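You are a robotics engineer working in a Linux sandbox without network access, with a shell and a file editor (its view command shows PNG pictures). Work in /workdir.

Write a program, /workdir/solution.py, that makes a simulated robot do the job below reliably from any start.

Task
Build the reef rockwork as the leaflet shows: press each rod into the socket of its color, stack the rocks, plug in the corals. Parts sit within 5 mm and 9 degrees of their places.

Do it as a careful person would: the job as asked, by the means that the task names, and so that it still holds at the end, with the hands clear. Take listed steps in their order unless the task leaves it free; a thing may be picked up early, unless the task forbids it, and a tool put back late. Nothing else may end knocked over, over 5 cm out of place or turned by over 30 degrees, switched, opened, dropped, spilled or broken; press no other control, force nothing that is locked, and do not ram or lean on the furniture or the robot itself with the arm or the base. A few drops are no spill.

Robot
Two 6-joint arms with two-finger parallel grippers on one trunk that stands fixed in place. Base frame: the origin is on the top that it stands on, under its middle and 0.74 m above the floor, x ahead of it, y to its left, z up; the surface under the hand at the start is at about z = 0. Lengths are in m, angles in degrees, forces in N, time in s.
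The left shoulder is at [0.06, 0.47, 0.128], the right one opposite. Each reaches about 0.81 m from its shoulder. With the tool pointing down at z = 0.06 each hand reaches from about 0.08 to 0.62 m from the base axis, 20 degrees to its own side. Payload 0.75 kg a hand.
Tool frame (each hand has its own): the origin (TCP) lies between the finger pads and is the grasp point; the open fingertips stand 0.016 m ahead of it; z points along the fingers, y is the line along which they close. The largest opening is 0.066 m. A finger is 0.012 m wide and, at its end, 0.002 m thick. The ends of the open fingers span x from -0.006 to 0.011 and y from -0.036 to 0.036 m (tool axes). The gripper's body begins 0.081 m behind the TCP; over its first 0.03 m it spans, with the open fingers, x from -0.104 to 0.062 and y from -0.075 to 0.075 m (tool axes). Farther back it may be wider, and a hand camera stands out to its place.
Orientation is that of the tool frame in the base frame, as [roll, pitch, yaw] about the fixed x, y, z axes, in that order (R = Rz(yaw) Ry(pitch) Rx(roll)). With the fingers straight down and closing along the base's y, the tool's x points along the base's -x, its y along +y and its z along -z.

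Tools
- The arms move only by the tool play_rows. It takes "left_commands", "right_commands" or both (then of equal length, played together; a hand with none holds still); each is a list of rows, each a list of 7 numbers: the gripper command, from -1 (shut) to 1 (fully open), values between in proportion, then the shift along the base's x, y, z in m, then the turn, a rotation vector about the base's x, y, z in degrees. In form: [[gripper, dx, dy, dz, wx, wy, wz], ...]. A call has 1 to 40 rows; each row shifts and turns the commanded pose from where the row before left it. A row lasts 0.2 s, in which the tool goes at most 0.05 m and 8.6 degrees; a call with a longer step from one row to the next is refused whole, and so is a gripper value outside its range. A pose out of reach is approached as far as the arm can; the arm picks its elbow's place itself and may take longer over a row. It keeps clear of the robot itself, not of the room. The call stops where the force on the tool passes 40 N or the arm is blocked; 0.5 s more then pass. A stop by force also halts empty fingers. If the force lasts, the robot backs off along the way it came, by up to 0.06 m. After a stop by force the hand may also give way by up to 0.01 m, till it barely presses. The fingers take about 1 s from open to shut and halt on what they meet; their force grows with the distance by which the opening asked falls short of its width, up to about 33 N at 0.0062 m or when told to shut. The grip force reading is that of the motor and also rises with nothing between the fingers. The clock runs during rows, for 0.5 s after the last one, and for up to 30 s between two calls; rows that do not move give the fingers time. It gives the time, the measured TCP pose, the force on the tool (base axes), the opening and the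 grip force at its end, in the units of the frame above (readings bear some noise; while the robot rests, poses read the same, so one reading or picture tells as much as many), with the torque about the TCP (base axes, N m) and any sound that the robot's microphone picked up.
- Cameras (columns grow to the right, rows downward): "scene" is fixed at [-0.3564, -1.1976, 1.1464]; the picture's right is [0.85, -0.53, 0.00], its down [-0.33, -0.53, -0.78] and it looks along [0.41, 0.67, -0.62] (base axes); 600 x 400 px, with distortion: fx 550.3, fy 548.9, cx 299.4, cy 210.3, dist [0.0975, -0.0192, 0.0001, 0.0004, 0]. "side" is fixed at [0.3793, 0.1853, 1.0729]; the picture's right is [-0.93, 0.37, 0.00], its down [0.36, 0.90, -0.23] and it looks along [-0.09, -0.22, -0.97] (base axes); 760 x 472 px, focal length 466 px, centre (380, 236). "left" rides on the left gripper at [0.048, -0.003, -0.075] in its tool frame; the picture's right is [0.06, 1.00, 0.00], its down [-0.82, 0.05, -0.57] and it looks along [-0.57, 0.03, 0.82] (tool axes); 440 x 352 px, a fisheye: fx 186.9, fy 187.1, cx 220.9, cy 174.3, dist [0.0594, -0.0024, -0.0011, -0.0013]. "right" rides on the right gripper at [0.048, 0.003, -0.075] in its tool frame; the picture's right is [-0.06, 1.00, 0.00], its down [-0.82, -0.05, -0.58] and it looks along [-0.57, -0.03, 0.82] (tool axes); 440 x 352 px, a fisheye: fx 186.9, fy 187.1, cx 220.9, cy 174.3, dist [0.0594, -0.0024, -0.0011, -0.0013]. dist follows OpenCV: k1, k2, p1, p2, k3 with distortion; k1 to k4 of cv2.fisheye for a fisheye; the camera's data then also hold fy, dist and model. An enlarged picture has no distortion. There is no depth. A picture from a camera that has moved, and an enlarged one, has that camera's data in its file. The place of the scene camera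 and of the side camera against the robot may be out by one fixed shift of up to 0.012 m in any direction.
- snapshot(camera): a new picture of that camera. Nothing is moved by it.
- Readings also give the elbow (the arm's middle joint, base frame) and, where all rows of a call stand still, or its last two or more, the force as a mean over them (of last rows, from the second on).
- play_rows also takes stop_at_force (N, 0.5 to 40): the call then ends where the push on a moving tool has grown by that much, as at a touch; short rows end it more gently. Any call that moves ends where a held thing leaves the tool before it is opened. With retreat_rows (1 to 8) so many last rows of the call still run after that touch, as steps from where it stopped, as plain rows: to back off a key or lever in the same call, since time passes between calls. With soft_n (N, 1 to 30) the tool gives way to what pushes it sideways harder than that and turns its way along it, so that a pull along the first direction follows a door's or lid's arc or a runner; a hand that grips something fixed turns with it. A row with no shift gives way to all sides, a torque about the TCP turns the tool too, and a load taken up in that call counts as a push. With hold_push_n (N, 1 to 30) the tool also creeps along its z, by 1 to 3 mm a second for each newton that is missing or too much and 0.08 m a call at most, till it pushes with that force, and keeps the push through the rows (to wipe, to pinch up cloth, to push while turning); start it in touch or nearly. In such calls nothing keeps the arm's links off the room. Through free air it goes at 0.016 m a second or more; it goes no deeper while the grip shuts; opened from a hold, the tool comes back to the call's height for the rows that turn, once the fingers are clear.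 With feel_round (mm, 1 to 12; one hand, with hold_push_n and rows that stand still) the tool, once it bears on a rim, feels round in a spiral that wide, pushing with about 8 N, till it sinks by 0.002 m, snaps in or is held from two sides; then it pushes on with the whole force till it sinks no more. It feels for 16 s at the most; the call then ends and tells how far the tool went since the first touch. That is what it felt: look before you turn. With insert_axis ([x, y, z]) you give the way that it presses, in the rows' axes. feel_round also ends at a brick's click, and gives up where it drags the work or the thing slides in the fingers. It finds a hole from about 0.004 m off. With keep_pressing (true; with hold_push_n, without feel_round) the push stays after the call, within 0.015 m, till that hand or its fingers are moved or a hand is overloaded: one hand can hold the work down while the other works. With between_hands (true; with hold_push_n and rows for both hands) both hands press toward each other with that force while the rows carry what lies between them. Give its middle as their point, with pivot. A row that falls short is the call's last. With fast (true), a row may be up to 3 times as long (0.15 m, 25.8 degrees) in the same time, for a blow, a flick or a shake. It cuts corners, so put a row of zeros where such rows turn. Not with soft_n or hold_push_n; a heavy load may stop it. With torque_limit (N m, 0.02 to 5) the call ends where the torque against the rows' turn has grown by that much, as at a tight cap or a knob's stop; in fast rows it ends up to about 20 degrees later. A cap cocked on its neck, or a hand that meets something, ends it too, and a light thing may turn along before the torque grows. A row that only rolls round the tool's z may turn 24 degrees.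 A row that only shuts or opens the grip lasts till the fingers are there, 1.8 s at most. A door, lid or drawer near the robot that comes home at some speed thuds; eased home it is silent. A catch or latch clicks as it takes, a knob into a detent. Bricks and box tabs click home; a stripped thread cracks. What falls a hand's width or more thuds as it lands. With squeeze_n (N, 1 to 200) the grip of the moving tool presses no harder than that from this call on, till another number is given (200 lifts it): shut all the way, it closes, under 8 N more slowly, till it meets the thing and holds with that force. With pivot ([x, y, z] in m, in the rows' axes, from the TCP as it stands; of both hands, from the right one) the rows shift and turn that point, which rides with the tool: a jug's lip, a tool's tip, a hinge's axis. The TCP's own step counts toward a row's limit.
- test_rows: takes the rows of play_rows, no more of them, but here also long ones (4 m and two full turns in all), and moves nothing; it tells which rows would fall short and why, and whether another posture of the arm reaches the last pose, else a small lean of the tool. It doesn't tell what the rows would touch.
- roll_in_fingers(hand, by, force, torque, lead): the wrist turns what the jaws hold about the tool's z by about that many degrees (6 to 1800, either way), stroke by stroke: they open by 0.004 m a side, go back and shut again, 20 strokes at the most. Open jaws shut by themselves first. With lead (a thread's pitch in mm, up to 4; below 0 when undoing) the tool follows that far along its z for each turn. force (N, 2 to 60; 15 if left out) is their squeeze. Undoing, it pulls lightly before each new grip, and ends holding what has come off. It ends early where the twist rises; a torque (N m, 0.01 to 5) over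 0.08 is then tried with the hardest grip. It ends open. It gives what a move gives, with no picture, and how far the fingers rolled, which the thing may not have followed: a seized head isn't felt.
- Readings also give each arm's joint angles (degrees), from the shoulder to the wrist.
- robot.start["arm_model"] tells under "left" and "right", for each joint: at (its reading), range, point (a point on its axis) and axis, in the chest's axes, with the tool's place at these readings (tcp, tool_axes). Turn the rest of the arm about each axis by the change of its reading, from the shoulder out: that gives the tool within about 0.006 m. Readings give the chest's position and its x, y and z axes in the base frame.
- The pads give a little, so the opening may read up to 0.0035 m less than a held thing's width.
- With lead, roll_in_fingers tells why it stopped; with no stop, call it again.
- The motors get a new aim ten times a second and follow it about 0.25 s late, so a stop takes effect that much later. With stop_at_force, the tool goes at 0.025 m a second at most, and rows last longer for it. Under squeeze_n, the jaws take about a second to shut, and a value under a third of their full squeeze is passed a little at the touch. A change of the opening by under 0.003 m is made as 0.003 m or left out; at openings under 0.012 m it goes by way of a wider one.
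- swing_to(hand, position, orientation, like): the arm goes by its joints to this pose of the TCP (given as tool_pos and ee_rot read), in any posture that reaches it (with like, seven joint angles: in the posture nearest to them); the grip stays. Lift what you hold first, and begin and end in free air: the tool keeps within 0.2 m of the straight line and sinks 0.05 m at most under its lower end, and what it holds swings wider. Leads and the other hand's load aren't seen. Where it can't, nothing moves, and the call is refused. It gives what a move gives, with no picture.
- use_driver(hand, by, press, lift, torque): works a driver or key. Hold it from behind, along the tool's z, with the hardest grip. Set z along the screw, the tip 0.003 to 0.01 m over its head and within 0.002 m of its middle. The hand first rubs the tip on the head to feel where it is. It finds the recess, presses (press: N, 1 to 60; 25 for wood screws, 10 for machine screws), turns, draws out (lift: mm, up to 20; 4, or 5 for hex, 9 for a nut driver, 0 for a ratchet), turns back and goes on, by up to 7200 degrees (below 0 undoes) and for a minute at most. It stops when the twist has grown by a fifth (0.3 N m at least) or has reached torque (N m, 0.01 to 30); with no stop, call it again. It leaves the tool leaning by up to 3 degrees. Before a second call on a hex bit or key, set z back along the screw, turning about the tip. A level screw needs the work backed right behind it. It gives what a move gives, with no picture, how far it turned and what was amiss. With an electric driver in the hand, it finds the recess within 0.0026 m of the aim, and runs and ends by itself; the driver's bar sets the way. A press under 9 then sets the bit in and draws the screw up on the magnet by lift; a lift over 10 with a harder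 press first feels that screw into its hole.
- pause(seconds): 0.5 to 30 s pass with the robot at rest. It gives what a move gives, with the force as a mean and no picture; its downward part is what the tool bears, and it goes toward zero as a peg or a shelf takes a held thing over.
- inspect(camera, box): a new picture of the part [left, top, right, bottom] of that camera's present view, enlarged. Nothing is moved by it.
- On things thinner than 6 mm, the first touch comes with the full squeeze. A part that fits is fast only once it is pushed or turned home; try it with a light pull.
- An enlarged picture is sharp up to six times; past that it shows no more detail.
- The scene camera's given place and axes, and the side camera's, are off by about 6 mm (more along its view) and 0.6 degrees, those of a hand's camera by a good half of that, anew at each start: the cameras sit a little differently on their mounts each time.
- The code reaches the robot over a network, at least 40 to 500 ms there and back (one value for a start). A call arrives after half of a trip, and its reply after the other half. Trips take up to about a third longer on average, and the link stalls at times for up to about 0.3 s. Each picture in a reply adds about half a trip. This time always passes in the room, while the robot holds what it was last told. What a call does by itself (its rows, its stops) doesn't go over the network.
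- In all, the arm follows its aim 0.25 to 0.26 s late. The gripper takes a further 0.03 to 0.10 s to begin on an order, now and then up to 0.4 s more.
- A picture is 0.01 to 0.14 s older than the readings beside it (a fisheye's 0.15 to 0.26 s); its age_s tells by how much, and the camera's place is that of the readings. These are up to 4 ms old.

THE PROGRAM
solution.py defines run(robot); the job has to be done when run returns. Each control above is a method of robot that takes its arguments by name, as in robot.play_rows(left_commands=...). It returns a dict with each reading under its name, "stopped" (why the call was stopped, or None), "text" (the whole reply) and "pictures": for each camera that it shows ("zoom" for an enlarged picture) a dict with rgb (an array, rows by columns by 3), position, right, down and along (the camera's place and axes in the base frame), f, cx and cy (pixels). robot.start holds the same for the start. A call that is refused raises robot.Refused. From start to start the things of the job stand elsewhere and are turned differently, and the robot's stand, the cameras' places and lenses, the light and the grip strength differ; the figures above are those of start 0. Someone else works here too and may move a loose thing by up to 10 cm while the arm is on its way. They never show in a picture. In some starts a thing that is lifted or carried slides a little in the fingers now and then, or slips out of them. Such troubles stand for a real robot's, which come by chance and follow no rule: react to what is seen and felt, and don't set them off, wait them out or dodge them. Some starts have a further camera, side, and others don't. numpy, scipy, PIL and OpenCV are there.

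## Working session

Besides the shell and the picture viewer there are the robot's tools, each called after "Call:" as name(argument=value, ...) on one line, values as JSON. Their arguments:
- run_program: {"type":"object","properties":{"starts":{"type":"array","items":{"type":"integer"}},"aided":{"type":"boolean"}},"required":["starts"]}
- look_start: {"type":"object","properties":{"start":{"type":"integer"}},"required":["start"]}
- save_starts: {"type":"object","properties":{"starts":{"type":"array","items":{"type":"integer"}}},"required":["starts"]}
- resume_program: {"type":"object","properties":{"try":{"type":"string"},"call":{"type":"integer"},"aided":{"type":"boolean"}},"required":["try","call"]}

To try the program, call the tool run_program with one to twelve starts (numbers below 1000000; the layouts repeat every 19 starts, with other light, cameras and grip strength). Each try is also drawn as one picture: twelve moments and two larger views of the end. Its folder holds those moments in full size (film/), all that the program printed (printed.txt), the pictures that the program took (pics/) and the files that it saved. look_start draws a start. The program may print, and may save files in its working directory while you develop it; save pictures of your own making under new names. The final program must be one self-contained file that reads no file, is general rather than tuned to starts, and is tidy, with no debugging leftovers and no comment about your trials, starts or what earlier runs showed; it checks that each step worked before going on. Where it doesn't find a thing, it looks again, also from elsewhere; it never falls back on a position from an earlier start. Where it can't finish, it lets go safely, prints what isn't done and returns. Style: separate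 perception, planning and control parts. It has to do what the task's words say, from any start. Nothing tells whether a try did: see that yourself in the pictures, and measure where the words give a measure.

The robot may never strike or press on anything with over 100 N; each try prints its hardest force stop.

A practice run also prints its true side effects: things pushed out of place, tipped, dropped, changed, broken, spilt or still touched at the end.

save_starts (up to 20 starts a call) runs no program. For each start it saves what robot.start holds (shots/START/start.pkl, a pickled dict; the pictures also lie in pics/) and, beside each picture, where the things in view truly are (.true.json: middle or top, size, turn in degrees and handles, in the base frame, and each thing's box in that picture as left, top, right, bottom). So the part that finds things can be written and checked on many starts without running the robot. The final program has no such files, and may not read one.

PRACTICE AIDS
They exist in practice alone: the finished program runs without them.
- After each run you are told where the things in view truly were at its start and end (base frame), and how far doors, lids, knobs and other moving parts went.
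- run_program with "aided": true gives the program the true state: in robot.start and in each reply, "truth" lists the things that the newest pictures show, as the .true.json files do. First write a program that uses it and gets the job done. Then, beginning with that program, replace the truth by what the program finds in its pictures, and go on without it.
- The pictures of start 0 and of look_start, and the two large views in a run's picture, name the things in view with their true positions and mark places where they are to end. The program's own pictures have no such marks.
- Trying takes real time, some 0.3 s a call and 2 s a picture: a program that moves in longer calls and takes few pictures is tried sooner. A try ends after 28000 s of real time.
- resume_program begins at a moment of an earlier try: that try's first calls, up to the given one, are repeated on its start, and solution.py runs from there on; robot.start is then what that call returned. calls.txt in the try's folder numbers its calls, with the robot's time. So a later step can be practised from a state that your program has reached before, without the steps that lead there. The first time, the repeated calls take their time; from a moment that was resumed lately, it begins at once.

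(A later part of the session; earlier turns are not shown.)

```bash
cd /workdir && cat dev/watch.py dev/run_watch.py dev/build.py; cat dev/src/35_contour.py
```

```text
"""Dev wrapper: runs sol.run with logging (truth only for the log)."""
import sys,pickle,traceback,copy,os; sys.path.insert(0,'/workdir/dev')
import sol
from sol import *
np.set_printoptions(suppress=True,linewidth=200,precision=1)
LOG={'views':[],'fits':[],'states':[],'calls':[]}
R=[None]; T0=time.time(); OUT=[None]
NAME={'plate':'rock base plate'}
class Spy:
    def __init__(s,r): s.r=r; s.start=r.start; s.Refused=r.Refused; s.truth={t['name']:t for t in r.start.get('truth',[]) or []}; s.n=0; s.t=0; s.fresh=set()
    def __getattr__(s,k):
        f=getattr(s.r,k)
        def g(**kw):
            o=f(**kw); s.n+=1; s.t=o.get('time_s',s.t)
            if k=='play_rows':
                LOG['calls'].append((s.n,kw,{x:y for x,y in o.items() if x not in ('pictures','truth')}))
                extra=[l for l in o['text'].split('\n') if l.strip() and not l.startswith(('left','right','chest','time_s','stops so far'))]
                if extra or o['stopped']: say('!!',o['stopped'],str(extra)[:260])
            for t in o.get('truth',[]) or []:
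                old=s.truth.get(t['name'])
                if old and t['name'] not in s.fresh and norm(np.subtract(old['centre'],t['centre']))>.012 and not any(a.load is not None and a.load.name==t['name'] for a in (B[0].crew.arms.values() if B[0] else ())):
                    say('** moved',t['name'],old['centre'],old['yaw'],old['tilt'],'->',t['centre'],t['yaw'],t['tilt'])
                s.truth[t['name']]=t
            return o
        return g
B=[None]
def say(*a):
    if OUT[0] is None: OUT[0]=open('trace.txt','w')
    print('%4d %4.0f'%(R[0].n if R[0] else 0,R[0].t if R[0] else 0),*a,file=OUT[0],flush=True)
def err(thing,frame):
    t=R[0].truth.get(NAME.get(thing.name,thing.name)) if R[0] else None
    if t is None: return ''
    e=(apply(frame,UP*thing.height/2)-t['centre'])*1e3
    return 'err %s tilt %.0f/%.0f'%(e,np.degrees(tilt_of(frame)),t['tilt'])+('' if isinstance(thing,RoundPart) else ' yaw %.0f'%np.degrees(wrap(heading_of(frame[:3,0])-rad(t['yaw']))))
def fs(fit): return 'None' if fit is None else 'a%.2f s%.2f n%d'%(fit.agreement,fit.seen,getattr(fit,'count',0))
def ids(views): return [getattr(v,'id',-1) for v in views]
def wrap_fn(owner,name,after):
    f=getattr(owner,name)
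    def g(*a,**k):
        t=time.process_time(); r=f(*a,**k); after(r,time.process_time()-t,*a,**k); return r
    setattr(owner,name,g)
def frames(sc): return [(None if t.frame is None else t.frame.copy(),t.placed) for t in sc.things]
def rec(kind,thing,views,fit,guess=None):
    LOG['fits'].append(dict(kind=kind,name=thing.name,views=ids(views),fit=fit,guess=guess,scene=frames(B[0].scene),truth=dict(R[0].truth),n=R[0].n))
def on_view(v,dt,crew,arm,*a,**k):
    v.id=len(LOG['views']); c=copy.copy(v); c.rgb=cv2.imencode('.jpg',v.rgb,[1,97,cv2.IMWRITE_JPEG_SAMPLING_FACTOR,cv2.IMWRITE_JPEG_SAMPLING_FACTOR_444])[1]; c.n=R[0].n; c.truth=dict(R[0].truth); LOG['views'].append(c)
DEPTH=[0]
def install_hooks():
    wrap_fn(Crew,'look',on_view); wrap_fn(Crew,'look_at_load',on_view)
    def f(r,dt,thing,views,scene,area=None,*a,**k):
        rec('locate',thing,views,r); say('locate',thing.name,fs(r),err(thing,r.frame) if r else '','%.0fs'%dt, ids(views) if len(views)<4 else '')
    wrap_fn(sol,'locate',f)
    ft=sol.fit_thing
    def fit_thing(thing,views,scene,guess,*a,**k):
        r=ft(thing,views,scene,guess,*a,**k)
        if sys._getframe(1).f_code.co_name=='track': rec('track',thing,views,r,guess); say(' track',thing.name,fs(r),'d',difference(guess,r.frame)[:3]*1e3,err(thing,r.frame),ids(views))
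        return r
    sol.fit_thing=fit_thing
    def f(r,dt,part,views,scene,guess,*a): rec('built',part,views,r,guess); say(' built',part.name,fs(r),'d',difference(guess,r.frame)[:3]*1e3,err(part,r.frame),ids(views))
    wrap_fn(sol,'fit_built',f)
    def f(r,dt,part,view,scene,guess): rec('close',part,[view],r,guess); say(' close',fs(r),'d',difference(guess,r.frame)[:3]*1e3,err(part,r.frame),view.id)
    wrap_fn(sol,'fit_close',f)
    def f(r,dt,part,view,held):
        rec('held',part,[view],r,held); h=inverse(view.tool)@r.frame; d=difference(held,h)
        say(' held',fs(r),'gap %.1f'%(view.gap*1e3),'d',d[:3]*1e3,np.degrees(d[3:]),err(part,r.frame),view.id)
    wrap_fn(sol,'fit_held',f)
    def f(r,dt,point,views,scene): rec('plate',scene.plate,views,r); say(' plate',fs(r),err(scene.plate,r.frame),ids(views))
    wrap_fn(sol,'fit_plate',f)
    def f(r,dt,part,views,scene): r or say(' supports FAIL')
    wrap_fn(sol,'fit_supports',f)
    def f(r,dt,*a): say('calibrate',np.percentile(r[1]*1e3,[50,90,100]).round(2).tolist(),len(r[1]),err(B[0].scene.plate,r[0]))
    wrap_fn(sol,'calibrate',f)
    def f(c,dt,pl,part,*a):
        say(' carry',None if c is None else '%s pitch %.0f roll %.0f %s'%(c.side,-np.degrees(np.arctan2(c.grasp[2,0],-c.grasp[2,2])),np.degrees(np.arcsin(c.grasp[2,1])),'' if c.final else 'STOP %s'%(c.target[:2,3]*1e3)),'%.0fs'%dt)
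    wrap_fn(Planner,'carry',f)
    P=[]
    def f(r,dt,arm,target,point,force): P.append((force,apply(arm.tool,point),arm.reply[arm.side+'_ft_force'][2]))
    wrap_fn(Arm,'push',f)
    bd=Arm.bear_down
    def bear_down(arm,target,point,*a,**k):
        P.clear(); g=apply(target,point); e0=(apply(arm.tool,point)-g)*1e3
        try: r=bd(arm,target,point,*a,**k)
        finally: say(' down',e0,' '.join('%d:%.0f'%(f,m)+'(%.1f %.1f %.1f)'%tuple((p-g)*1e3) for f,p,m in P))
        return r
    Arm.bear_down=bear_down
    def f(r,dt,arm,target,point=np.zeros(3),**k): say(' settle',(apply(arm.tool,point)-apply(target,point))*1e3)
    wrap_fn(Arm,'settle',f)
    def f(r,dt,self,arm,part):
        o=self.scene.offset(part); say(' check',r,'%.1f %.1f %.1f'%(o[0]*1e3,o[1]*1e3,np.degrees(o[2])),'TRUE',true_off(part))
    wrap_fn(Builder,'check',f)
    plan=Builder.advance
    def plan2(self,part):
        say('==',part.name,'real %.0f'%(time.time()-T0)); LOG['states'].append((R[0].n,part.name,snapshot(self))); return plan(self,part)
    Builder.advance=plan2
    init=Builder.__init__
    def init2(self,robot): init(self,robot); B[0]=self
    Builder.__init__=init2
    def pr(*a): say('PRINT',*a); print(R[0].n,*a)
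    sol.print=pr
def snapshot(b):
    arms=list(b.crew.arms.values()); r=b.robot; b.robot=None
    for a in arms: a.robot=None; a.reply={k:v for k,v in a.reply.items() if k not in ('pictures','truth')}
    s=pickle.dumps(b); b.robot=r
    for a in arms: a.robot=r
    return s
def true_off(part):
    T=R[0].truth
    if part.name not in T or 'rock base plate' not in T: return ''
    p,t=T['rock base plate'],T[part.name]; P=flat_pose(*p['centre'][:2],rad(p['yaw']))
    e=(apply(inverse(P@part.seat),np.array(t['centre']))-UP*part.height/2)*1e3
    return '%s t%d'%(e,t['tilt'])+(' y%d'%np.degrees(wrap(rad(t['yaw']-p['yaw']))) if isinstance(part,Rock) else '')
def dump():
    for v in LOG['views']:
        for k in ('tones','clear'): v.__dict__.pop(k,None)
    pickle.dump(LOG,open('log.pkl','wb'))
def watched(robot,body=None):
    R[0]=Spy(robot); install_hooks()
    try: (body or sol.run)(R[0])
    except Exception: say(traceback.format_exc()); print(traceback.format_exc()[-900:])
    if B[0] and R[0].truth:
        for p in B[0].scene.parts: say('END',p.name,true_off(p))
    print('calls',R[0].n,'real %.0f cpu %.0f'%(time.time()-T0,time.process_time())); dump()
def resumed(robot,folder,n):
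    L=pickle.load(open(f'/workdir/runs/{folder}/log.pkl','rb')); n0,name,s=[x for x in L['states'] if x[0]==n][0]
    def body(r):
        b=pickle.loads(s); b.robot=r; r.n=n0; B[0]=b
        for a in b.crew.arms.values(): a.robot=r
        names=[p.name for p in b.scene.parts]
        try:
            for p in b.scene.parts[names.index(name):]: b.install(p)
        except Trouble as t: sol.print('Stopped',t)
        for a in b.crew.arms.values(): b.crew.rest(a)
    watched(robot,body)
# ---- offline helpers
def load(folder):
    L=pickle.load(open(f'/workdir/runs/{folder}/log.pkl','rb'))
    class V:
        def __getitem__(s,i):
            if isinstance(i,(list,tuple)): return [s[k] for k in i]
            v=copy.copy(L['views'][i]); v.rgb=cv2.imdecode(v.rgb,1); return v
    L['V']=V(); return L
def scene_of(rec):
    sc=Scene()
    for t,(f,p) in zip(sc.things,rec['scene']): t.frame,t.placed=f,p
    return sc,[t for t in sc.things if t.name==rec['name']][0]
def overlay(view,contours,im=None,col=(255,0,0)):
    im=view.rgb.copy() if im is None else im
    for c in contours:
        if len(c.points):
            for p in view.project(c.points): cv2.circle(im,tuple(int(x) for x in np.clip((p-.5)*16,-3e4,3e4)),10 if view.lens.fisheye else 20,col,-1,cv2.LINE_AA,4)
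    return im
import sys; sys.path.insert(0,'/workdir/dev')
import watch
def run(robot): watch.watched(robot)
import glob,sys
src='\n\n'.join(open(f).read() for f in sorted(glob.glob('/workdir/dev/src/*.py')))
open('/workdir/dev/sol.py','w').write(src)
if len(sys.argv)>1: open('/workdir/solution.py','w').write(src)
# =============================================================================
# Perception: fitting a thing's contours to pictures
# =============================================================================

@dataclass
class Contour:
    """Points in space at which a camera should see an edge, with the directions out of the thing."""
    points: np.ndarray
    normals: np.ndarray
    inside: object        # maps tones along the normals to how much they look like the inside
    spread: float         # how exactly the model describes the edge
    reach: float = 1.0    # the farthest that the edge is sought

    def past(self, blocks, eye):
        """The part of it that the blocks do not hide."""
        free = np.ones(len(self.points), bool)
        for block in blocks:
            free &= ~block.hides(self.points + 0.001 * self.normals, eye)
        return Contour(self.points[free], self.normals[free], self.inside, self.spread, self.reach)


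def coloured(*colours):
    return lambda tones: likeness(tones, *colours)


def dark(tones):
    brightness = np.exp(tones[..., 2])
    surround = np.percentile(brightness[:, -8:], 60)
    return np.clip(1.25 - 1.25 * brightness / surround, 0.0, 1.0)


def flattened(cloud, eye):
    """The points as seen from the eye, and their mean distance."""
    ahead = unit(unit(cloud - eye).mean(axis=0))
    across = unit(np.cross(ahead, np.eye(3)[np.argmin(np.abs(ahead))]))
    local = (cloud - eye) @ np.c_[across, np.cross(ahead, across), ahead]
    return local[:, :2] / np.maximum(local[:, 2:], 1e-3), local[:, 2].mean()


def hull_contour(cloud, eye, spacing=0.002):
    """Points and normals along the outline of a convex body, given as a cloud of points."""
    flat, distance = flattened(cloud, eye)
    order = cv2.convexHull(flat.astype(np.float32) * 1000, returnPoints=False)[:, 0]
    order = np.r_[order, order[0]]
    run = np.r_[0.0, np.cumsum(norm(np.diff(flat[order], axis=0)))] * distance
    stations = np.linspace(0.0, run[-1], int(run[-1] / spacing) + 4, endpoint=False)
    return loop_contour(np.column_stack([np.interp(stations, run, cloud[order, k]) for k in range(3)]), eye)


def covered(points, cloud, eye):
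    """Which points appear within the outline of a convex body."""
    flat = flattened(np.vstack([points, cloud]), eye)[0].astype(np.float32) * 1000
    hull = cv2.convexHull(flat[len(points):])
    return np.array([cv2.pointPolygonTest(hull, point.tolist(), False) > 0 for point in flat[:len(points)]])


def outermost(cloud, eye, count):
    """Numbers of the points of a densely sampled, star-shaped body that lie on its outline."""
    flat = flattened(cloud, eye)[0]
    flat -= flat.mean(axis=0)
    flat = flat @ np.linalg.cholesky(np.linalg.inv(flat.T @ flat))
    sectors = np.floor((heading_of(flat) / (2 * np.pi) % 1.0) * count)
    order = np.lexsort((norm(flat), sectors))
    return order[np.r_[np.diff(sectors[order]) > 0, True]]


def loop_contour(points, eye):
    """The points of a closed outline with their normals."""
    rays = unit(points - eye)
    normals = unit(np.cross(gaussian_filter1d(rays, 1.2, axis=0, order=1, mode="wrap"), rays))
    return points, normals * np.sign(((points - points.mean(axis=0)) * normals).sum())


def rim_contour(frame, centre, radius, eye, count=28):
    """Points and normals along a circle that lies level in the frame."""
    spokes = circle(1.0, count=count) @ frame[:3, :3].T
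    points = apply(frame, centre) + radius * spokes
    normals = unit(np.cross(np.cross(frame[:3, 2], spokes), points - eye))
    return points, normals * np.sign((normals * spokes).sum())


def find_edges(view, contour, reach):
    """How far along its normal each point's edge lies, how clear it is, and which points are in view."""
    steps = np.linspace(-1.5, 1.5, 49) * reach
    pixels = view.project(contour.points[:, None] + contour.normals[:, None] * steps[:, None])
    shown = view.shows(pixels)
    tones = view.sample(view.tones, pixels)
    means = uniform_filter1d(np.dstack([np.where(shown, contour.inside(tones), 0.0), tones]), 7, axis=1)
    places = np.arange(8, 41)
    inner, outer = means[:, places - 5], means[:, places + 5]
    # An edge is where the thing's colour ends or, before a background of a like colour, where the tone jumps.
    jump = np.clip(norm((inner - outer)[..., 1:] / (0.07, 0.07, 0.25)) - 0.6, 0.0, 1.0)
    drop = inner[..., 0] - outer[..., 0] * (1 - 0.6 * jump * (shown[:, places - 8] & shown[:, places + 8]))
    drop *= shown[:, places - 3] & shown[:, places + 3]
    rough = np.argmax(drop * (1 - 0.3 * (steps[places] / reach) ** 2), axis=1)
    rows = np.arange(len(rough))
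    change = norm(gaussian_filter1d(view.sample(view.rgb, pixels), 2.0, axis=1, order=1))
    near = np.exp(-0.5 * ((np.arange(49) - places[rough][:, None]) / 6.0) ** 2)
    peak = np.clip(np.argmax(change * near * shown, axis=1), 3, 45)
    for _ in range(3):
        peak = np.clip(peak + np.argmax(change[rows[:, None], peak[:, None] + (-1, 0, 1)], axis=1) - 1, 1, 47)
    before, top, after = (change[rows, peak + k] for k in (-1, 0, 1))
    part = np.clip(0.5 * (before - after) / np.minimum(before - 2 * top + after, -1e-6), -1.0, 1.0)
    return steps[peak] + part * (steps[1] - steps[0]), np.clip(drop[rows, rough], 0, 1), shown[:, 20:29].all(axis=1)


@dataclass
class Fit:
    frame: np.ndarray
    agreement: float  # share of the visible contour that lies on an edge
    seen: float       # share of the contour that is in view
    count: int        # of its points in view
    misfit: float     # mean distance of the contour from the edges


def fit_pose(contours, views, guess, spreads, reaches=(0.008, 0.004, 0.002, 0.0015), axes=np.eye(3), pivot=None, blocks=()):
    """Moves a thing from the guessed pose till its contours lie on the pictures' edges.

    contours(frame, eye) lists them. The spreads say how far the pose may differ from the guess,
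    along and about the axes through the pivot. The blocks may hide some of the thing.
    """
    pivot = guess[:3, 3] if pivot is None else pivot
    basis = np.kron(np.eye(2), axes) * spreads
    state = np.zeros(6)
    for reach in np.repeat(reaches, 2):
        step = basis @ state
        frame, rows = nudged(guess, step, pivot), []
        for view in views:
            sought = max(reach, 2.2 * view.grain(frame[:3, 3]))
            for contour in contours(frame, view.eye):
                if len(contour.points) == 0:
                    continue
                offsets, clarity, shown = find_edges(view, contour, min(sought, contour.reach))
                for block in (*blocks, *view.screens):
                    shown &= ~block.hides(contour.points + 0.001 * contour.normals, view.eye)
                slopes = np.c_[contour.normals, np.cross(contour.points - pivot - step[:3], contour.normals)]
                spread = np.full(len(offsets), max(contour.spread, sought / 5))
                rows.append(np.c_[slopes @ basis, offsets, spread, clarity * shown, shown])
        rows = np.vstack(rows)
        slopes, (offsets, spread, clarity, shown) = rows[:, :6], rows[:, 6:].T
        trust, change = np.clip(2.5 * clarity - 0.3, 0.0, 1.0), np.zeros(6)
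        for width in (6.0, 3.0, 2.0, 2.0):
            # Neighbouring points err alike, so each counts for less than a measurement of its own.
            weights = 0.3 * trust / spread ** 2 / (1 + ((offsets - slopes @ change) / (width * spread)) ** 2) ** 2
            change = np.linalg.solve(np.eye(6) + slopes.T * weights @ slopes, slopes.T * weights @ offsets - state)
        state = state + change
    misses = np.where(trust > 0.3, np.abs(offsets - slopes @ change), np.inf)
    count = max(shown.sum(), 1.0)
    return Fit(nudged(guess, basis @ state, pivot), (shown * (misses < 2.5 * spread)).sum() / count,
               shown.mean(), int(shown.sum()), (shown * np.minimum(misses, 0.0015)).sum() / count)
```

```bash
cd /workdir && ls runs/ && cat runs/022_start334/trace.txt | cut -c1-330 | head -150
```

```text
002_start2
003_start16
004_start16
005_start10
006_start10
007_start10
007_start12
008_start29
010_start29
010_start48
010_start67
011_start19
011_start271
011_start334
012_start19
013_start19
014_start19
015_start19
016_start334
017_start38
017_start40
017_start61
017_start82
018_start61
019_start61
020_start61
021_start334
022_start19
022_start334
  69  161 calibrate [0.24, 0.48, 0.85] 59 err [-3.1  3.3  0. ] tilt 0/0 yaw 0
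  69  161 locate leaflet a0.71 s0.53 n766 err [ 2.2  7.6 -4.2] tilt 2/0 yaw -180 1s 
  69  161 locate holder a0.91 s0.80 n368  1s 
  69  161 locate holder a0.92 s1.00 n439  1s 
  69  161 locate long arch rock a0.98 s0.98 n593 err [-8.3  4.  -0.8] tilt 0/0 yaw 1 4s 
  69  161 locate orange rod a0.88 s0.76 n256 err [-6.6  2.9  0.5] tilt 1/0 1s 
  69  161 locate white rock a0.88 s1.00 n552 err [-2.8  5.9 -3.3] tilt 0/0 yaw 1 5s 
  69  161 locate green rod a0.95 s0.50 n149 err [-7.9  2.1  0.4] tilt 0/0 1s 
  69  161 locate beige rock a0.97 s1.00 n552 err [-2.   1.4 -1.3] tilt 0/0 yaw 2 2s 
  69  161 locate purple rock a0.98 s0.94 n521 err [-0.3  0.5 -0.9] tilt 1/0 yaw 1 2s 
  69  161 locate yellow rod a0.88 s0.67 n167 err [-6.7  2.5  0.6] tilt 1/0 1s 
  69  161 locate pink rock a0.94 s1.00 n552 err [-5.2  5.  -2. ] tilt 0/0 yaw 2 2s 
  69  161 locate grey rock a0.62 s1.00 n496 err [-8.1  5.2 -2.9] tilt 0/0 yaw 163 3s 
  69  161 locate teal staghorn coral a0.83 s1.00 n330 err [-1.3  5.4  0.5] tilt 0/0 3s 
  69  161 locate green brain coral a0.82 s1.00 n312 err [0.8 3.  4.1] tilt 0/0 3s 
  69  161 locate orange polyp coral a0.95 s0.92 n261 err [-0.5  4.5 -1.4] tilt 0/0 3s 
  69  161 == orange rod real 169
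  69  161  carry left pitch 20 roll 0  1s
  74  204  track orange rod a0.95 s0.79 n150 d [-0.9 -0.4  0.7] err [-7.4  3.   0.7] tilt 0/0 [32, 33]
  74  204  track holder a0.88 s0.63 n149 d [-0.1  0.2 -0.3]  [32, 33]
  74  204  track long arch rock a0.83 s0.52 n174 d [-0.7  0.7 -0.4] err [-9.   4.7 -0.4] tilt 0/0 yaw 1 [32, 33]
  74  204  track green rod a1.00 s0.27 n40 d [ 2.   0.  -0.9] err [-6.9  2.3 -1. ] tilt 1/0 [32, 33]
  74  204  track yellow rod a0.95 s0.72 n98 d [-1.3 -0.6  0.7] err [-7.4  2.4  0.7] tilt 1/0 [32, 33]
  74  204  carry left pitch 20 roll 0  1s
  77  212  close a0.96 s0.79 n71 d [0.5 0.5 0. ] err [-7.   3.2  0.7] tilt 0/0 34
  80  219  settle [ 0.5 -0.2  0.1]
  85  227  held a1.00 s0.55 n62 gap 8.4 d [ 0.3  0.  -0.2] [ 0.3  0.3 -0.1] err [-6.6  3.1  0.4] tilt 0/1 35
  89  239  plate a1.00 s0.10 n61 err [-3.5  3.5  0. ] tilt 0/0 yaw 0 [36, 37]
  91  242  held a1.00 s0.54 n61 gap 8.4 d [ 0.3  0.2 -0.3] [-0.1  0.1  0. ] err [-5.2  3.6 -0.1] tilt 0/1 38
  95  251  settle [-1.   0.7 -2. ]
 105  266 !! None ['heard: snap']
 106  268  down [-1.   0.7 14. ] 0:1(-0.8 -0.3 11.0) 0:4(-0.1 -1.2 9.7) 0:7(0.4 -2.1 9.7) 5:1(-0.4 -1.5 8.2) 5:2(-2.4 1.5 4.9) 0:2(-1.8 0.4 1.7) 0:7(-0.2 -1.9 1.2) 5:-0(-0.9 -0.5 1.6) 10:6(-1.1 -0.5 1.5) 15:4(-1.6 1.1 0.2) 0:-5(-3.4 1.6 0.5)
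 111  277  plate a0.99 s0.34 n204 err [-4.1  3.3  0. ] tilt 0/0 yaw 1 [39, 40]
 111  277  built orange rod a0.97 s0.84 n163 d [-3.   1.   0.1] err [-4.8  3.4  0.3] tilt 0/0 [39, 40]
 111  277  check True 0.0 0.0 0.0 TRUE [-0.  -0.8  0. ] t0
 111  277 == yellow rod real 281
 111  277  carry left pitch 20 roll 0  1s
 116  288  track yellow rod a0.94 s0.71 n101 d [1.5 0.1 0.5] err [-7.2  3.1  0.5] tilt 0/0 [41, 42]
 116  288  track plate a0.77 s0.69 n492 d [-1.8  2.4  0. ] err [-5.8  5.6  0. ] tilt 0/0 yaw 1 [41, 42]
 116  288  track holder a0.58 s0.55 n132 d [ 0.7 -0.5 -0. ]  [41, 42]
 116  288  track green rod a0.94 s0.20 n31 d [-3.2 -0.9  0.8] err [-11.7   2.    0.8] tilt 1/0 [41, 42]
 116  288  carry left pitch 20 roll 0  1s
 119  295  close a0.98 s0.70 n50 d [0.1 0.3 0.4] err [-7.1  3.5  1. ] tilt 0/0 43
 122  302  settle [ 0.  -0.1  0.3]
 127  310  held a1.00 s0.37 n32 gap 8.4 d [ 0.2  0.4 -0.1] [-0.2  0.2  0.1] err [-6.7  3.4  0.4] tilt 0/1 44
 131  319  plate a0.96 s0.09 n69 err [-3.8  3.4  0. ] tilt 0/0 yaw 1 [45, 46]
 133  323  held a1.00 s0.37 n32 gap 8.4 d [ 0.1 -0.1 -0.1] [ 0.  0. -0.] err [-3.5  3.3  0.3] tilt 0/1 47
 134  325  settle [-0.2 -0.   0.6]
 142  337 !! None ['heard: snap']
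 143  338  down [-0.2 -0.  16.6] 0:0(-0.5 0.2 12.7) 0:2(-0.6 0.2 8.0) 0:1(-0.9 0.3 3.7) 0:8(-0.2 -0.8 1.5) 0:8(0.1 -1.6 1.5) 5:7(-0.4 -1.7 1.5) 10:10(-1.1 -1.2 1.3) 15:14(-1.4 -0.1 0.2) 0:2(-0.9 -0.1 0.3)
 148  348  plate a1.00 s0.18 n135 err [-4.2  3.4  0. ] tilt 0/0 yaw 1 [48, 49]
 148  348  built yellow rod a0.98 s0.78 n111 d [-0.7  1.2  1.1] err [-3.9  4.5  1.2] tilt 0/0 [48, 49]
 148  348  check True 0.0 0.0 0.0 TRUE [ 0.1 -0.1  0. ] t0
 148  348 == green rod real 362
 148  348  carry left pitch 10 roll 0  1s
 153  362  track green rod a0.98 s0.75 n120 d [-0.6 -2.3  0.6] err [-8.5  1.8  0.6] tilt 0/0 [50, 51]
 153  362  track holder a0.92 s0.72 n170 d [-0.6 -2.8 -0.6]  [50, 51]
 153  362  track long arch rock a0.92 s0.79 n261 d [-0.5 -0.1 -1. ] err [-8.8  3.9 -1. ] tilt 0/0 yaw 1 [50, 51]
 153  362  carry left pitch 10 roll 0  1s
 156  370  close a1.00 s0.74 n50 d [-0.4  0.6  0.1] err [-8.9  2.2  0.7] tilt 0/0 52
 159  378  settle [ 0.7 -0.9 -0.5]
 163  384  held a1.00 s0.40 n35 gap 8.4 d [ 0.1  0.9 -0. ] [-0.3  0.3  0. ] err [-8.4  2.6  0.6] tilt 0/1 53
 167  394  plate a0.80 s0.12 n102 err [-3.5  3.5 -0. ] tilt 0/0 yaw 1 [54, 55]
 169  398  held a0.94 s0.41 n36 gap 8.4 d [ 0.1 -0.4  0.1] [ 0.4  0.2 -0.1] err [-2.1  3.1 -0.1] tilt 0/1 56
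 173  408  settle [-0.2 -1.2 -0. ]
 180  418 !! None ['heard: snap']
 181  419  down [-0.2 -1.2 16. ] 0:1(-0.6 -0.0 11.7) 0:1(-0.7 -0.3 8.3) 0:2(-0.6 -0.5 5.5) 0:2(-1.1 -0.2 1.1) 0:8(-0.6 -1.7 1.0) 5:6(-0.6 -1.6 1.0) 10:13(-0.4 -0.9 0.0) 0:3(-0.2 -0.6 0.2)
 186  428  plate a0.97 s0.15 n134 err [-4.1  3.4  0. ] tilt 0/0 yaw 1 [57, 58]
 186  428  built green rod a0.98 s0.79 n123 d [-0.3 -0.2 -0.1] err [-2.3  3.5 -0. ] tilt 0/0 [57, 58]
 186  428  check True 0.0 0.0 0.0 TRUE [0.1 0.4 0. ] t0
 186  428 == white rock real 447
 186  428  carry left pitch 20 roll 0  0s
 191  439  track white rock a0.95 s1.00 n276 d [ 0.1  0.1 -4. ] err [-2.5  6.1 -4. ] tilt 1/0 yaw 2 [59, 60]
 191  439  track plate a1.00 s0.02 n19 d [-0.6 -0.1  0. ] err [-4.7  3.3  0. ] tilt 0/0 yaw 1 [59, 60]
 191  439  track pink rock a0.95 s0.59 n162 d [ 0.1  0.3 -1.7] err [-5.   5.4 -1.7] tilt 0/0 yaw -0 [59, 60]
 191  439  carry left pitch 20 roll 0  0s
 193  442  close a0.94 s1.00 n138 d [-0.2 -0.4  0.4] err [-2.6  5.7 -3.6] tilt 1/0 yaw 1 61
 197  452  settle [ 0.5 -1.2 -1. ]
 201  458  held a0.72 s0.74 n102 gap 54.3 d [ 0.9  0.7 -0.8] [ 0.1  0.4 -0.8] err [-2.7  5.5 -3.6] tilt 2/1 yaw 2 62
 205  469  plate a0.99 s0.24 n246 err [-4.   3.5  0. ] tilt 0/0 yaw 1 [63, 64]
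 205  469  built orange rod a0.98 s0.83 n143 d [-0.5  0.   0.7] err [-4.8  3.3  0.7] tilt 0/0 [63, 64]
 207  473  held a0.79 s0.73 n101 gap 54.3 d [ 0.3  0.  -0.5] [-0.2  0.1  0.2] err [-3.7  3.7 -1.3] tilt 0/1 yaw 1 65
 210  480  settle [-0.3 -0.8  0.1]
 230  510  down [-0.3 -0.8 92.1] 0:0(-0.3 -0.4 88.7) 0:-0(0.2 1.3 85.2) 0:-0(0.9 1.1 82.1) 0:-1(-0.2 1.6 71.2) 0:0(0.3 1.1 59.8) 0:-0(-0.1 0.9 49.4) 0:0(0.5 0.7 38.7) 0:1(-0.4 0.8 28.4) 0:1(-0.4 1.0 19.4) 0:0(-0.6 1.2 8.9) 0:0(-0.5 1.1 7.0) 0:0(-0.5 0.9 5.3) 0:0(-1.3 0.1 3.6) 0:1(-1.6 0.2 2.6) 0:0(-1.3 0.2 1.5) 0:1(-1.3 0.3 0.1)
 235  518  plate a0.83 s0.43 n422 err [-3.3  1.2  0. ] tilt 0/0 yaw 1 [66, 67]
 235  518  built white rock a0.81 s1.00 n276 d [-1.6  1.  -1.6] err [-4.   4.1 -1.6] tilt 1/0 yaw 1 [66, 67]
 235  518  check False 4.0 -1.6 1.4 TRUE [-0.3 -2.8  0. ] t0 y0
 235  518 == white rock real 552
 235  518  carry left pitch -25 roll 0  0s
 237  522  close a0.94 s0.91 n125 d [-0.4 -0.2  0.1] err [-4.4  3.8 -1.6] tilt 1/0 yaw 1 68
 239  527  settle [-0.5  0.4 -0.5]
 246  539  down [-2.   2.  -1.3] 0:11(-1.4 2.2 -2.2) 0:11(-1.4 2.2 -2.2) 5:13(-1.4 2.1 -2.2) 0:-0(-1.6 2.8 -2.0)
 251  548  plate a0.85 s0.21 n206 err [-4.1  2.6  0. ] tilt 0/0 yaw 1 [69, 70]
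 251  548  built white rock a0.82 s1.00 n276 d [-1.1  2.6 -1.6] err [-4.2  3.3 -1.6] tilt 1/0 yaw 1 [69, 70]
 251  548  check True 1.2 -1.6 0.9 TRUE [-0.2 -1.8  0. ] t0 y0
 251  548 == beige rock real 585
 251  548  carry right pitch 10 roll 0  0s
 256  567  track beige rock a0.95 s0.99 n274 d [-1.1  1.  -1.7] err [-3.   2.3 -1.7] tilt 0/0 yaw 1 [71, 72]
 256  567  track purple rock a0.89 s0.34 n94 d [-0.2  0.6 -0.5] err [-0.6  0.9 -0.5] tilt 0/0 yaw 2 [71, 72]
 256  567  carry right pitch 10 roll 0  0s
 258  570  close a0.96 s1.00 n138 d [ 0.1 -0.1  0.3] err [-2.8  2.2 -1.4] tilt 1/0 yaw 1 73
 260  575  settle [-0.6  0.2 -0.2]
 265  583  held a0.95 s0.73 n101 gap 52.1 d [-0.1 -0.9  0.3] [ 0.5 -0.2 -0.4] err [-2.9  2.2 -1.4] tilt 1/0 yaw 1 74
 269  593  plate a1.00 s0.16 n166 err [-3.6  3.5  0. ] tilt 0/0 yaw 1 [75, 76]
 269  593  built yellow rod a1.00 s0.73 n98 d [-0.3  0.1  0. ] err [-3.4  3.6  0. ] tilt 0/0 [75, 76]
 271  596  held a0.94 s0.73 n101 gap 52.1 d [ 0.1  0.  -0.1] [-0.1  0.   0.1] err [-1.2  4.1 -1.8] tilt 1/1 yaw 0 77
 275  606  settle [ 0.  -0.6  0.2]
 294  634  down [ 0.  -0.6 60.2] 0:1(0.0 -1.0 53.0) 0:0(0.6 0.1 48.9) 0:0(0.2 -1.0 36.0) 0:-0(0.5 -1.0 26.0) 0:0(0.7 -1.0 15.3) 0:1(0.6 -0.7 13.7) 0:0(0.4 -0.8 11.7) 0:0(0.5 -0.7 10.0) 0:0(0.5 -0.8 8.3) 0:0(0.3 -1.0 5.5) 0:0(0.3 -0.9 4.5) 0:0(0.3 -0.9 3.5) 0:0(0.4 -0.9 2.4) 0:-0(0.3 -0.9 1.3) 0:0(0.3 -0.9 -0.5) 0:1(0.3 -0.7 -1.6
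 299  641  plate a0.89 s0.24 n244 err [-3.7  3.2  0. ] tilt 0/0 yaw 1 [78, 79]
 299  641  built beige rock a0.96 s1.00 n276 d [ 0.6 -1.5 -1.5] err [-1.9  4.1 -1.5] tilt 0/0 yaw 1 [78, 79]
 299  641  check True 1.4 -1.5 0.8 TRUE [ 2.  -1.4  0. ] t0 y0
 299  641 == purple rock real 691
 299  641  carry right pitch -0 roll 0  0s
 303  654  track purple rock a0.97 s1.00 n276 d [-0.6  1.3 -2.3] err [-0.9  1.8 -2.3] tilt 0/0 yaw 0 [80, 81]
 303  654  track plate a1.00 s0.03 n28 d [-2.   7.5  0. ] err [-5.7 10.7  0. ] tilt 0/0 yaw 1 [80, 81]
 303  654  carry right pitch -0 roll 0  0s
 305  658  close a0.98 s1.00 n138 d [-0.2  0.2  1.2] err [-0.7  1.9 -1.1] tilt 1/0 yaw 1 82
 308  665  settle [-0.5  0.1  2.2]
 313  673  held a0.93 s0.72 n100 gap 51.8 d [-0.1  0.2  0.3] [ 0.3 -0.2  0.4] err [-1.   1.8 -1.8] tilt 1/0 yaw 1 83
 317  683  plate a0.91 s0.19 n227 err [-4.   3.3  0. ] tilt 0/0 yaw 1 [84, 85]
 317  683  built green rod a0.92 s0.78 n112 d [-0.7  0.3 -0.8] err [-3.3  3.7 -0.9] tilt 1/0 [84, 85]
 319  687  held a0.87 s0.72 n100 gap 51.8 d [ 0.   0.  -0.1] [-0.1 -0.   0.1] err [-2.7  1.9 -1.4] tilt 0/1 yaw 1 86
 323  696  settle [-0.7  0.7 -1.2]
 345  729  down [-0.7  0.7 72.8] 0:-0(-0.8 0.8 71.4) 0:1(-0.5 0.8 69.5) 0:-1(-0.6 1.1 68.3) 0:1(-0.7 0.8 66.4) 0:0(-1.2 0.6 63.6) 0:1(-1.0 0.4 52.5) 0:0(-1.0 0.5 42.5) 0:-0(-1.1 0.5 33.2) 0:0(-0.9 0.3 24.9) 0:1(-1.1 0.0 15.4) 0:0(-0.8 -0.1 14.7) 5:2(-0.9 -0.3 11.9) 5:1(-0.7 -0.3 8.2) 0:0(-0.8 -0.3 5.0) 0:-0(-0.8 -0.3 4.0) 0:0(-0
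 350  737  plate a0.83 s0.30 n343 err [-4.2  3.2  0. ] tilt 0/0 yaw 1 [87, 88]
 350  737  built purple rock a0.93 s1.00 n276 d [-0.8 -0.7 -1.5] err [-2.4  2.3 -1.5] tilt 2/0 yaw 1 [87, 88]
 350  737  check True 1.0 -1.5 1.7 TRUE [-0.1 -0.6 -0. ] t0 y0
 350  737 == long arch rock real 812
 350  737  carry left pitch -0 roll 0  0s
 354  751 ** moved long arch rock [0.334, 0.354, 0.015] -92.0 0 -> [0.314, 0.41, 0.015] -92.0 0
 355  751  track long arch rock a0.50 s0.95 n314 d [ 0.4 -0.1 -1.4] err [ 11.5 -52.1  -1.4] tilt 0/0 yaw 1 [89, 90]
 355  751 locate long arch rock a0.40 s0.71 n235 err [-8.9  3.9 -2.2] tilt 0/0 yaw -180 2s [89, 90]
 355  751  track plate a0.67 s0.33 n317 d [-1.4  0.3  0. ] err [-5.7  3.5  0. ] tilt 0/0 yaw 1 [89, 90]
 355  751  track holder a0.91 s0.74 n169 d [-1.  -0.2 -1.5]  [89, 90]
 355  751  track grey rock a0.56 s0.50 n138 d [ 0.2 -0.9 -4.6] err [-7.8  4.3 -4.6] tilt 0/0 yaw 158 [89, 90]
 355  751  carry left pitch -0 roll 0  0s
 357  758  close a0.05 s1.00 n166 d [ 0.9 -1.8  0.1] err [ 12.4 -53.9  -1.3] tilt 0/0 yaw -0 91
 357  758 PRINT long arch rock: it has moved
 358  762 == long arch rock real 835
 358  762  carry left pitch -0 roll 0  0s
 362  768  track long arch rock a0.06 s0.93 n310 d [ 2.7 -1.8 -3.8] err [ 14.2 -53.9  -3.8] tilt 0/0 yaw 6 [92, 93]
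 362  768 locate long arch rock a0.92 s0.81 n270 err [-9.   3.6 -1.7] tilt 0/0 yaw 180 2s [92, 93]
 362  768  track holder a0.90 s0.53 n120 d [ 1.2  0.  -0.6]  [92, 93]
 362  768  track grey rock a0.61 s0.64 n178 d [ 1.6 -1.6 -8. ] err [-6.5  3.6 -8. ] tilt 0/0 yaw 179 [92, 93]
 362  768  carry left pitch -0 roll 0  0s
 364  778  close a0.94 s1.00 n166 d [ 0.2  0.1 -0.3] err [-8.8  3.6 -2. ] tilt 0/0 yaw -180 94
 367  785  settle [-0.9  0.1  0.2]
 371  792  held a0.97 s0.79 n131 gap 26.9 d [-0.3  0.6 -0.6] [-0.4 -0.2  0.5] err [-8.3  3.6 -1.5] tilt 1/0 yaw -179 95
 375  805  plate a0.95 s0.62 n775 err [-4.2  3.   0. ] tilt 0/0 yaw 1 [96, 97]
 375  805  built orange rod a0.99 s0.53 n80 d [-0.5 -0.1  0.7] err [-5.   2.8  0.7] tilt 0/0 [96, 97]
```

```bash
cd /workdir && cat dev/src/50_space.py dev/src/55_looks.py
```

```text
# =============================================================================
# Planning: free space and paths
# =============================================================================

LOOSE_TOP = 0.07  # longer ways stay over this height, in case a loose part has been moved into them


def arm_blocks(model, q):
    """An arm as an obstacle to the other one."""
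    elbow, wrist, tool = model.links(q)
    return [capsule(model.shoulder, elbow, 0.055), capsule(elbow, wrist, 0.055),
            Block(tool @ pose((-0.03, 0.0, -0.1)), (0.095, 0.076, 0.116), 0.01)]


def trunk_blocks(models):
    """The mast and the arms' pedestals."""
    blocks = [capsule((0, 0, -0.05), (0, 0, 0.03), 0.056), capsule((0, 0, 0.06), (-0.18, 0, 0.6), 0.036)]
    for model in models:
        foot = model.shoulder * (1, 1, 0)
        blocks += [capsule(foot, foot + 0.05 * UP, 0.066), capsule(foot, model.shoulder, 0.052),
                   Block(pose(foot), (0.088, 0.088, 0.004), 0.012)]
    return blocks


class Space:
    """Tells how far one arm, with what it carries, stays from the obstacles."""

    def __init__(self, model, blocks, gap=FULL_GAP, load=None, touched=()):
        self.model, self.blocks, self.touched = model, list(blocks), list(touched)
        self.tips = finger_spheres(gap)
        self.load = np.zeros((0, 4)) if load is None else load

    def clearance(self, q):
        """Clearance for joint vectors (n, 6).

        Fingers and load may come close to things; the hand's body and the arm need more room,
        also from the blocks in `touched`, which the fingers and the load are meant to meet.
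        """
        elbow, wrist, tool = self.model.links(np.atleast_2d(q))
        near = np.vstack([self.tips, self.load])
        near_points, near_radii = apply(tool, near[:, :3]), near[:, 3]
        steps = np.linspace(0.0, 1.0, 8)[:, None]
        forearm = elbow[:, None] * steps + wrist[:, None] * (1 - steps)
        palm = apply(tool, PALM_SPHERES[:, :3])
        far_points = np.concatenate([palm, forearm], axis=1)
        far_radii = np.r_[PALM_SPHERES[:, 3], np.full(8, 0.04)] + 0.005
        gaps = [(far_points[..., 2] - far_radii).min(axis=1),
                (near_points[..., 2] - near_radii).min(axis=1) + 0.004]
        for block in self.blocks:
            gaps.append((block.distance(near_points) - near_radii).min(axis=1))
        for block in self.blocks + self.touched:
            gaps.append((block.distance(far_points) - far_radii).min(axis=1))
        # The hand against the arm's own upper arm, whose lower part stands behind the line to the elbow.
        along = (elbow - self.model.shoulder)[:, None]
        offset = palm - self.model.shoulder
        share = np.clip((offset * along).sum(axis=-1) / self.model.upper ** 2, 0.0, 1.0)
        gaps.append((norm(offset - share[..., None] * along) - PALM_SPHERES[:, 3] - 0.022).min(axis=1))
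        return np.min(gaps, axis=0)

    def lowest(self, q):
        """The height of the lowest point of the fingers and their load."""
        near = np.vstack([self.tips, self.load])
        return (apply(self.model.forward(q), near[:, :3])[..., 2] - near[:, 3]).min(axis=-1)

    def admits(self, tools, room=0.004):
        """Joints for tool poses (n, 4, 4), and their clearance (-1 where out of reach or too tight)."""
        q = self.model.solve(tools)
        clear = np.full(len(q), -1.0)
        reached = self.model.slack(q) > 0
        if reached.any():
            clear[reached] = self.clearance(q[reached])
        return q, np.where(clear >= room, clear, -1.0)

    def raised(self, q, height):
        """The posture with the tool higher by so much, drawn in where the arm needs that."""
        tool = shifted(self.model.forward(q), height * UP)
        inward = -np.array([np.cos(q[0]), np.sin(q[0]), 0.0])
        pulls = np.array([0.0, 0.01, 0.02, 0.04, 0.06, 0.09, -0.03, -0.06, 0.13, 0.18])
        options = self.model.solve(pose(tool[:3, 3] + np.outer(pulls, inward), tool[:3, :3]))
        usable = (self.model.slack(options) > min(0.0, self.model.slack(q))) & (np.abs(options - q).max(axis=1) < 1.5)
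        return options[np.argmax(usable)] if usable.any() else q

    def path(self, start, goal, room=0.02):
        """Joint waypoints from start to goal that keep clear, or None."""
        ends = self.clearance([start, goal])
        end_points = self.model.forward(np.array([start, goal]))[:, :3, 3]
        least = end_points[:, 2].min()
        if norm(np.diff(end_points[:, :2], axis=0)) > 0.06:
            least = max(least, LOOSE_TOP + (end_points[:, 2] - self.lowest(np.array([start, goal]))).max())
        neutral = self.model.solve(pose(self.model.shoulder + (0.3, 0.0, 0.15), hand_rotation(0.0)))

        def climb(q, height):
            lift = height - self.model.forward(q)[2, 3]
            return [self.raised(q, part * lift) for part in (0.0, 1 / 3, 2 / 3, 1.0)] if lift > 0 else [q]

        def routes():
            for height in np.arange(least, 0.36, 0.03):
                yield climb(start, height) + climb(goal, height)[::-1]
            for height, share in itertools.product((0.2, 0.3), (0.5, 0.0, 1.0)):
                first, last = climb(start, height), climb(goal, height)[::-1]
                drawn_in = [np.r_[q[0], neutral[1:5], start[5] * (1 - share) + goal[5] * share]
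                            for q in (start, goal)]
                yield first + drawn_in + last

        for wanted in (room, room / 3):
            for route in routes():
                samples = self.sampled(route)
                points = self.model.forward(samples)[:, :3, 3]
                # Near a tight end the path only has to be about as clear as that end.
                needed = np.minimum(wanted, np.min(
                    [end - 0.002 + 0.15 * np.maximum(norm(points - point) - 0.04, 0.0)
                     for end, point in zip(ends, end_points)], axis=0))
                if np.all(self.clearance(samples) >= needed):
                    return route
        return None

    def sampled(self, route):
        pieces = [route[0][None]]
        for a, b in zip(route, route[1:]):
            count = int(np.abs(b - a) @ (0.6, 0.6, 0.5, 0.2, 0.2, 0.1) / 0.02) + 1
            pieces.append(np.linspace(a, b, count + 1)[1:])
        return np.vstack(pieces)
# =============================================================================
# Planning: where to look from
# =============================================================================

def polar_posture(model, heading, radius, height, pitch):
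    """A posture given from the arm's base axis; headings and pitches in degrees, outward positive."""
    heading = rad(heading) * model.outward
    position = (*(model.shoulder[:2] + radius * np.array([np.cos(heading), np.sin(heading)])), height)
    return model.solve(pose(position, hand_rotation(heading, rad(pitch))))


REST = (10, 0.26, 0.3, -12)
SURVEY = (REST, (-5, 0.42, 0.3, 15), (-35, 0.26, 0.3, -12), (-80, 0.27, 0.3, -12),
          (-85, 0.42, 0.3, 10), (-55, 0.44, 0.3, 12))


def aimed_tools(model, target, rotations, distances, pixel=(220, 95)):
    """Tool poses that show a point at this pixel of the hand camera, from these distances."""
    mount = model.mount()
    ahead = mount[:3, 3] + distances[:, None] * (model.lens.rays(pixel) @ mount[:3, :3].T)
    return pose(target - np.einsum("...ij,...j->...i", rotations, ahead), rotations)


def calibration_postures(space, plate, count, generator):
    """Postures that show all three rings and together tell most about the arm's errors."""
    model, sockets, tries = space.model, apply(plate, SOCKETS), 1500
    rotations = hand_rotation(heading_of(plate[:3, 3] - model.shoulder) + generator.uniform(-2.2, 2.2, tries),
                              generator.uniform(-0.4, 0.9, tries), generator.uniform(-0.35, 0.35, tries))
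    q, clear = space.admits(aimed_tools(model, sockets.mean(axis=0), rotations,
                                        generator.uniform(0.19, 0.36, tries)), room=0.025)
    q = q[(clear > 0) & (model.slack(q) > rad(6))]

    def pixels(errors):
        return model.lens.project(apply(inverse(model.camera(q - model.offsets, errors)), sockets))

    seen = pixels(model.errors)
    usable = np.all((seen[..., 1] > 30) & ((seen[..., 1] < 118) | (np.abs(seen[..., 0] - 220) < 30)), axis=1)
    slopes = np.stack([(pixels(model.errors + step) - seen).reshape(len(q), 6) / 0.003
                       for step in np.diag(0.01 * ERROR_SPREADS)], axis=-1)[usable]
    gains, q = np.swapaxes(slopes, 1, 2) @ slopes, q[usable]
    known, chosen = np.eye(12), []
    for _ in range(min(count, len(q))):
        worth = np.linalg.slogdet(known + gains)[1]
        worth[chosen] = -np.inf
        chosen.append(int(np.argmax(worth)))
        known = known + gains[chosen[-1]]
    return sorted(q[chosen], key=lambda posture: posture[5])


def viewpoints(space, points, hiding, clear_pixels, near, generator, above=0.0, count=2):
    """Postures close to `near` that show the points from different sides.

    The fingers and their load stay over the height `above`; the blocks in `hiding` may be in the way.
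    """
    model, middle, tries = space.model, points.mean(axis=0), 2500
    tool = model.forward(near)
    turns = generator.normal(0.0, 1.0, (tries, 3)) * generator.uniform(0.2, 1.0, (tries, 1))
    rotations = hand_rotation(heading_of(tool[:3, 1]) - np.pi / 2 + 1.5 * turns[:, 0],
                              np.clip(0.2 + 0.6 * turns[:, 1], -0.5, 0.8), 0.2 * turns[:, 2])
    distances = generator.uniform(0.12, 0.27, tries)
    tools = aimed_tools(model, middle, rotations, distances, generator.uniform((70, 35), (370, 200), (tries, 2)))
    q, clear = space.admits(tools, room=0.022)
    usable = (clear > 0) & (model.slack(q) > rad(3)) & (space.lowest(q) > above)
    q, distances, cameras = q[usable], distances[usable], tools[usable] @ model.mount()
    eyes = cameras[:, :3, 3]
    pixels = model.lens.project(apply(inverse(cameras), points))
    shown = cv2.erode(clear_pixels, None, iterations=6, borderValue=0)[
        tuple(np.clip(pixels, 0, model.lens.size - 1).astype(int).T[::-1])].T > 0
    for block in hiding:
        shown &= ~block.hides(np.tile(points, (len(q), 1)), np.repeat(eyes, len(points), axis=0)).reshape(shown.shape)
    rays = unit(eyes - middle)
    merit = (6 * shown.mean(axis=1) - 8 * distances - 2 * np.abs(np.arcsin(rays[:, 2]) - rad(55))
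             - np.abs(q - near) @ (1.0, 0.5, 0.5, 0.5, 0.5, 0.4))
    chosen = []
    for _ in range(count if len(q) else 0):
        chosen.append(np.argmax(merit))
        merit = merit - 4 * np.clip(1 - norm(rays - rays[chosen[-1]]) / 0.7, 0.0, 1.0)
    return q[chosen[::-1]]
```

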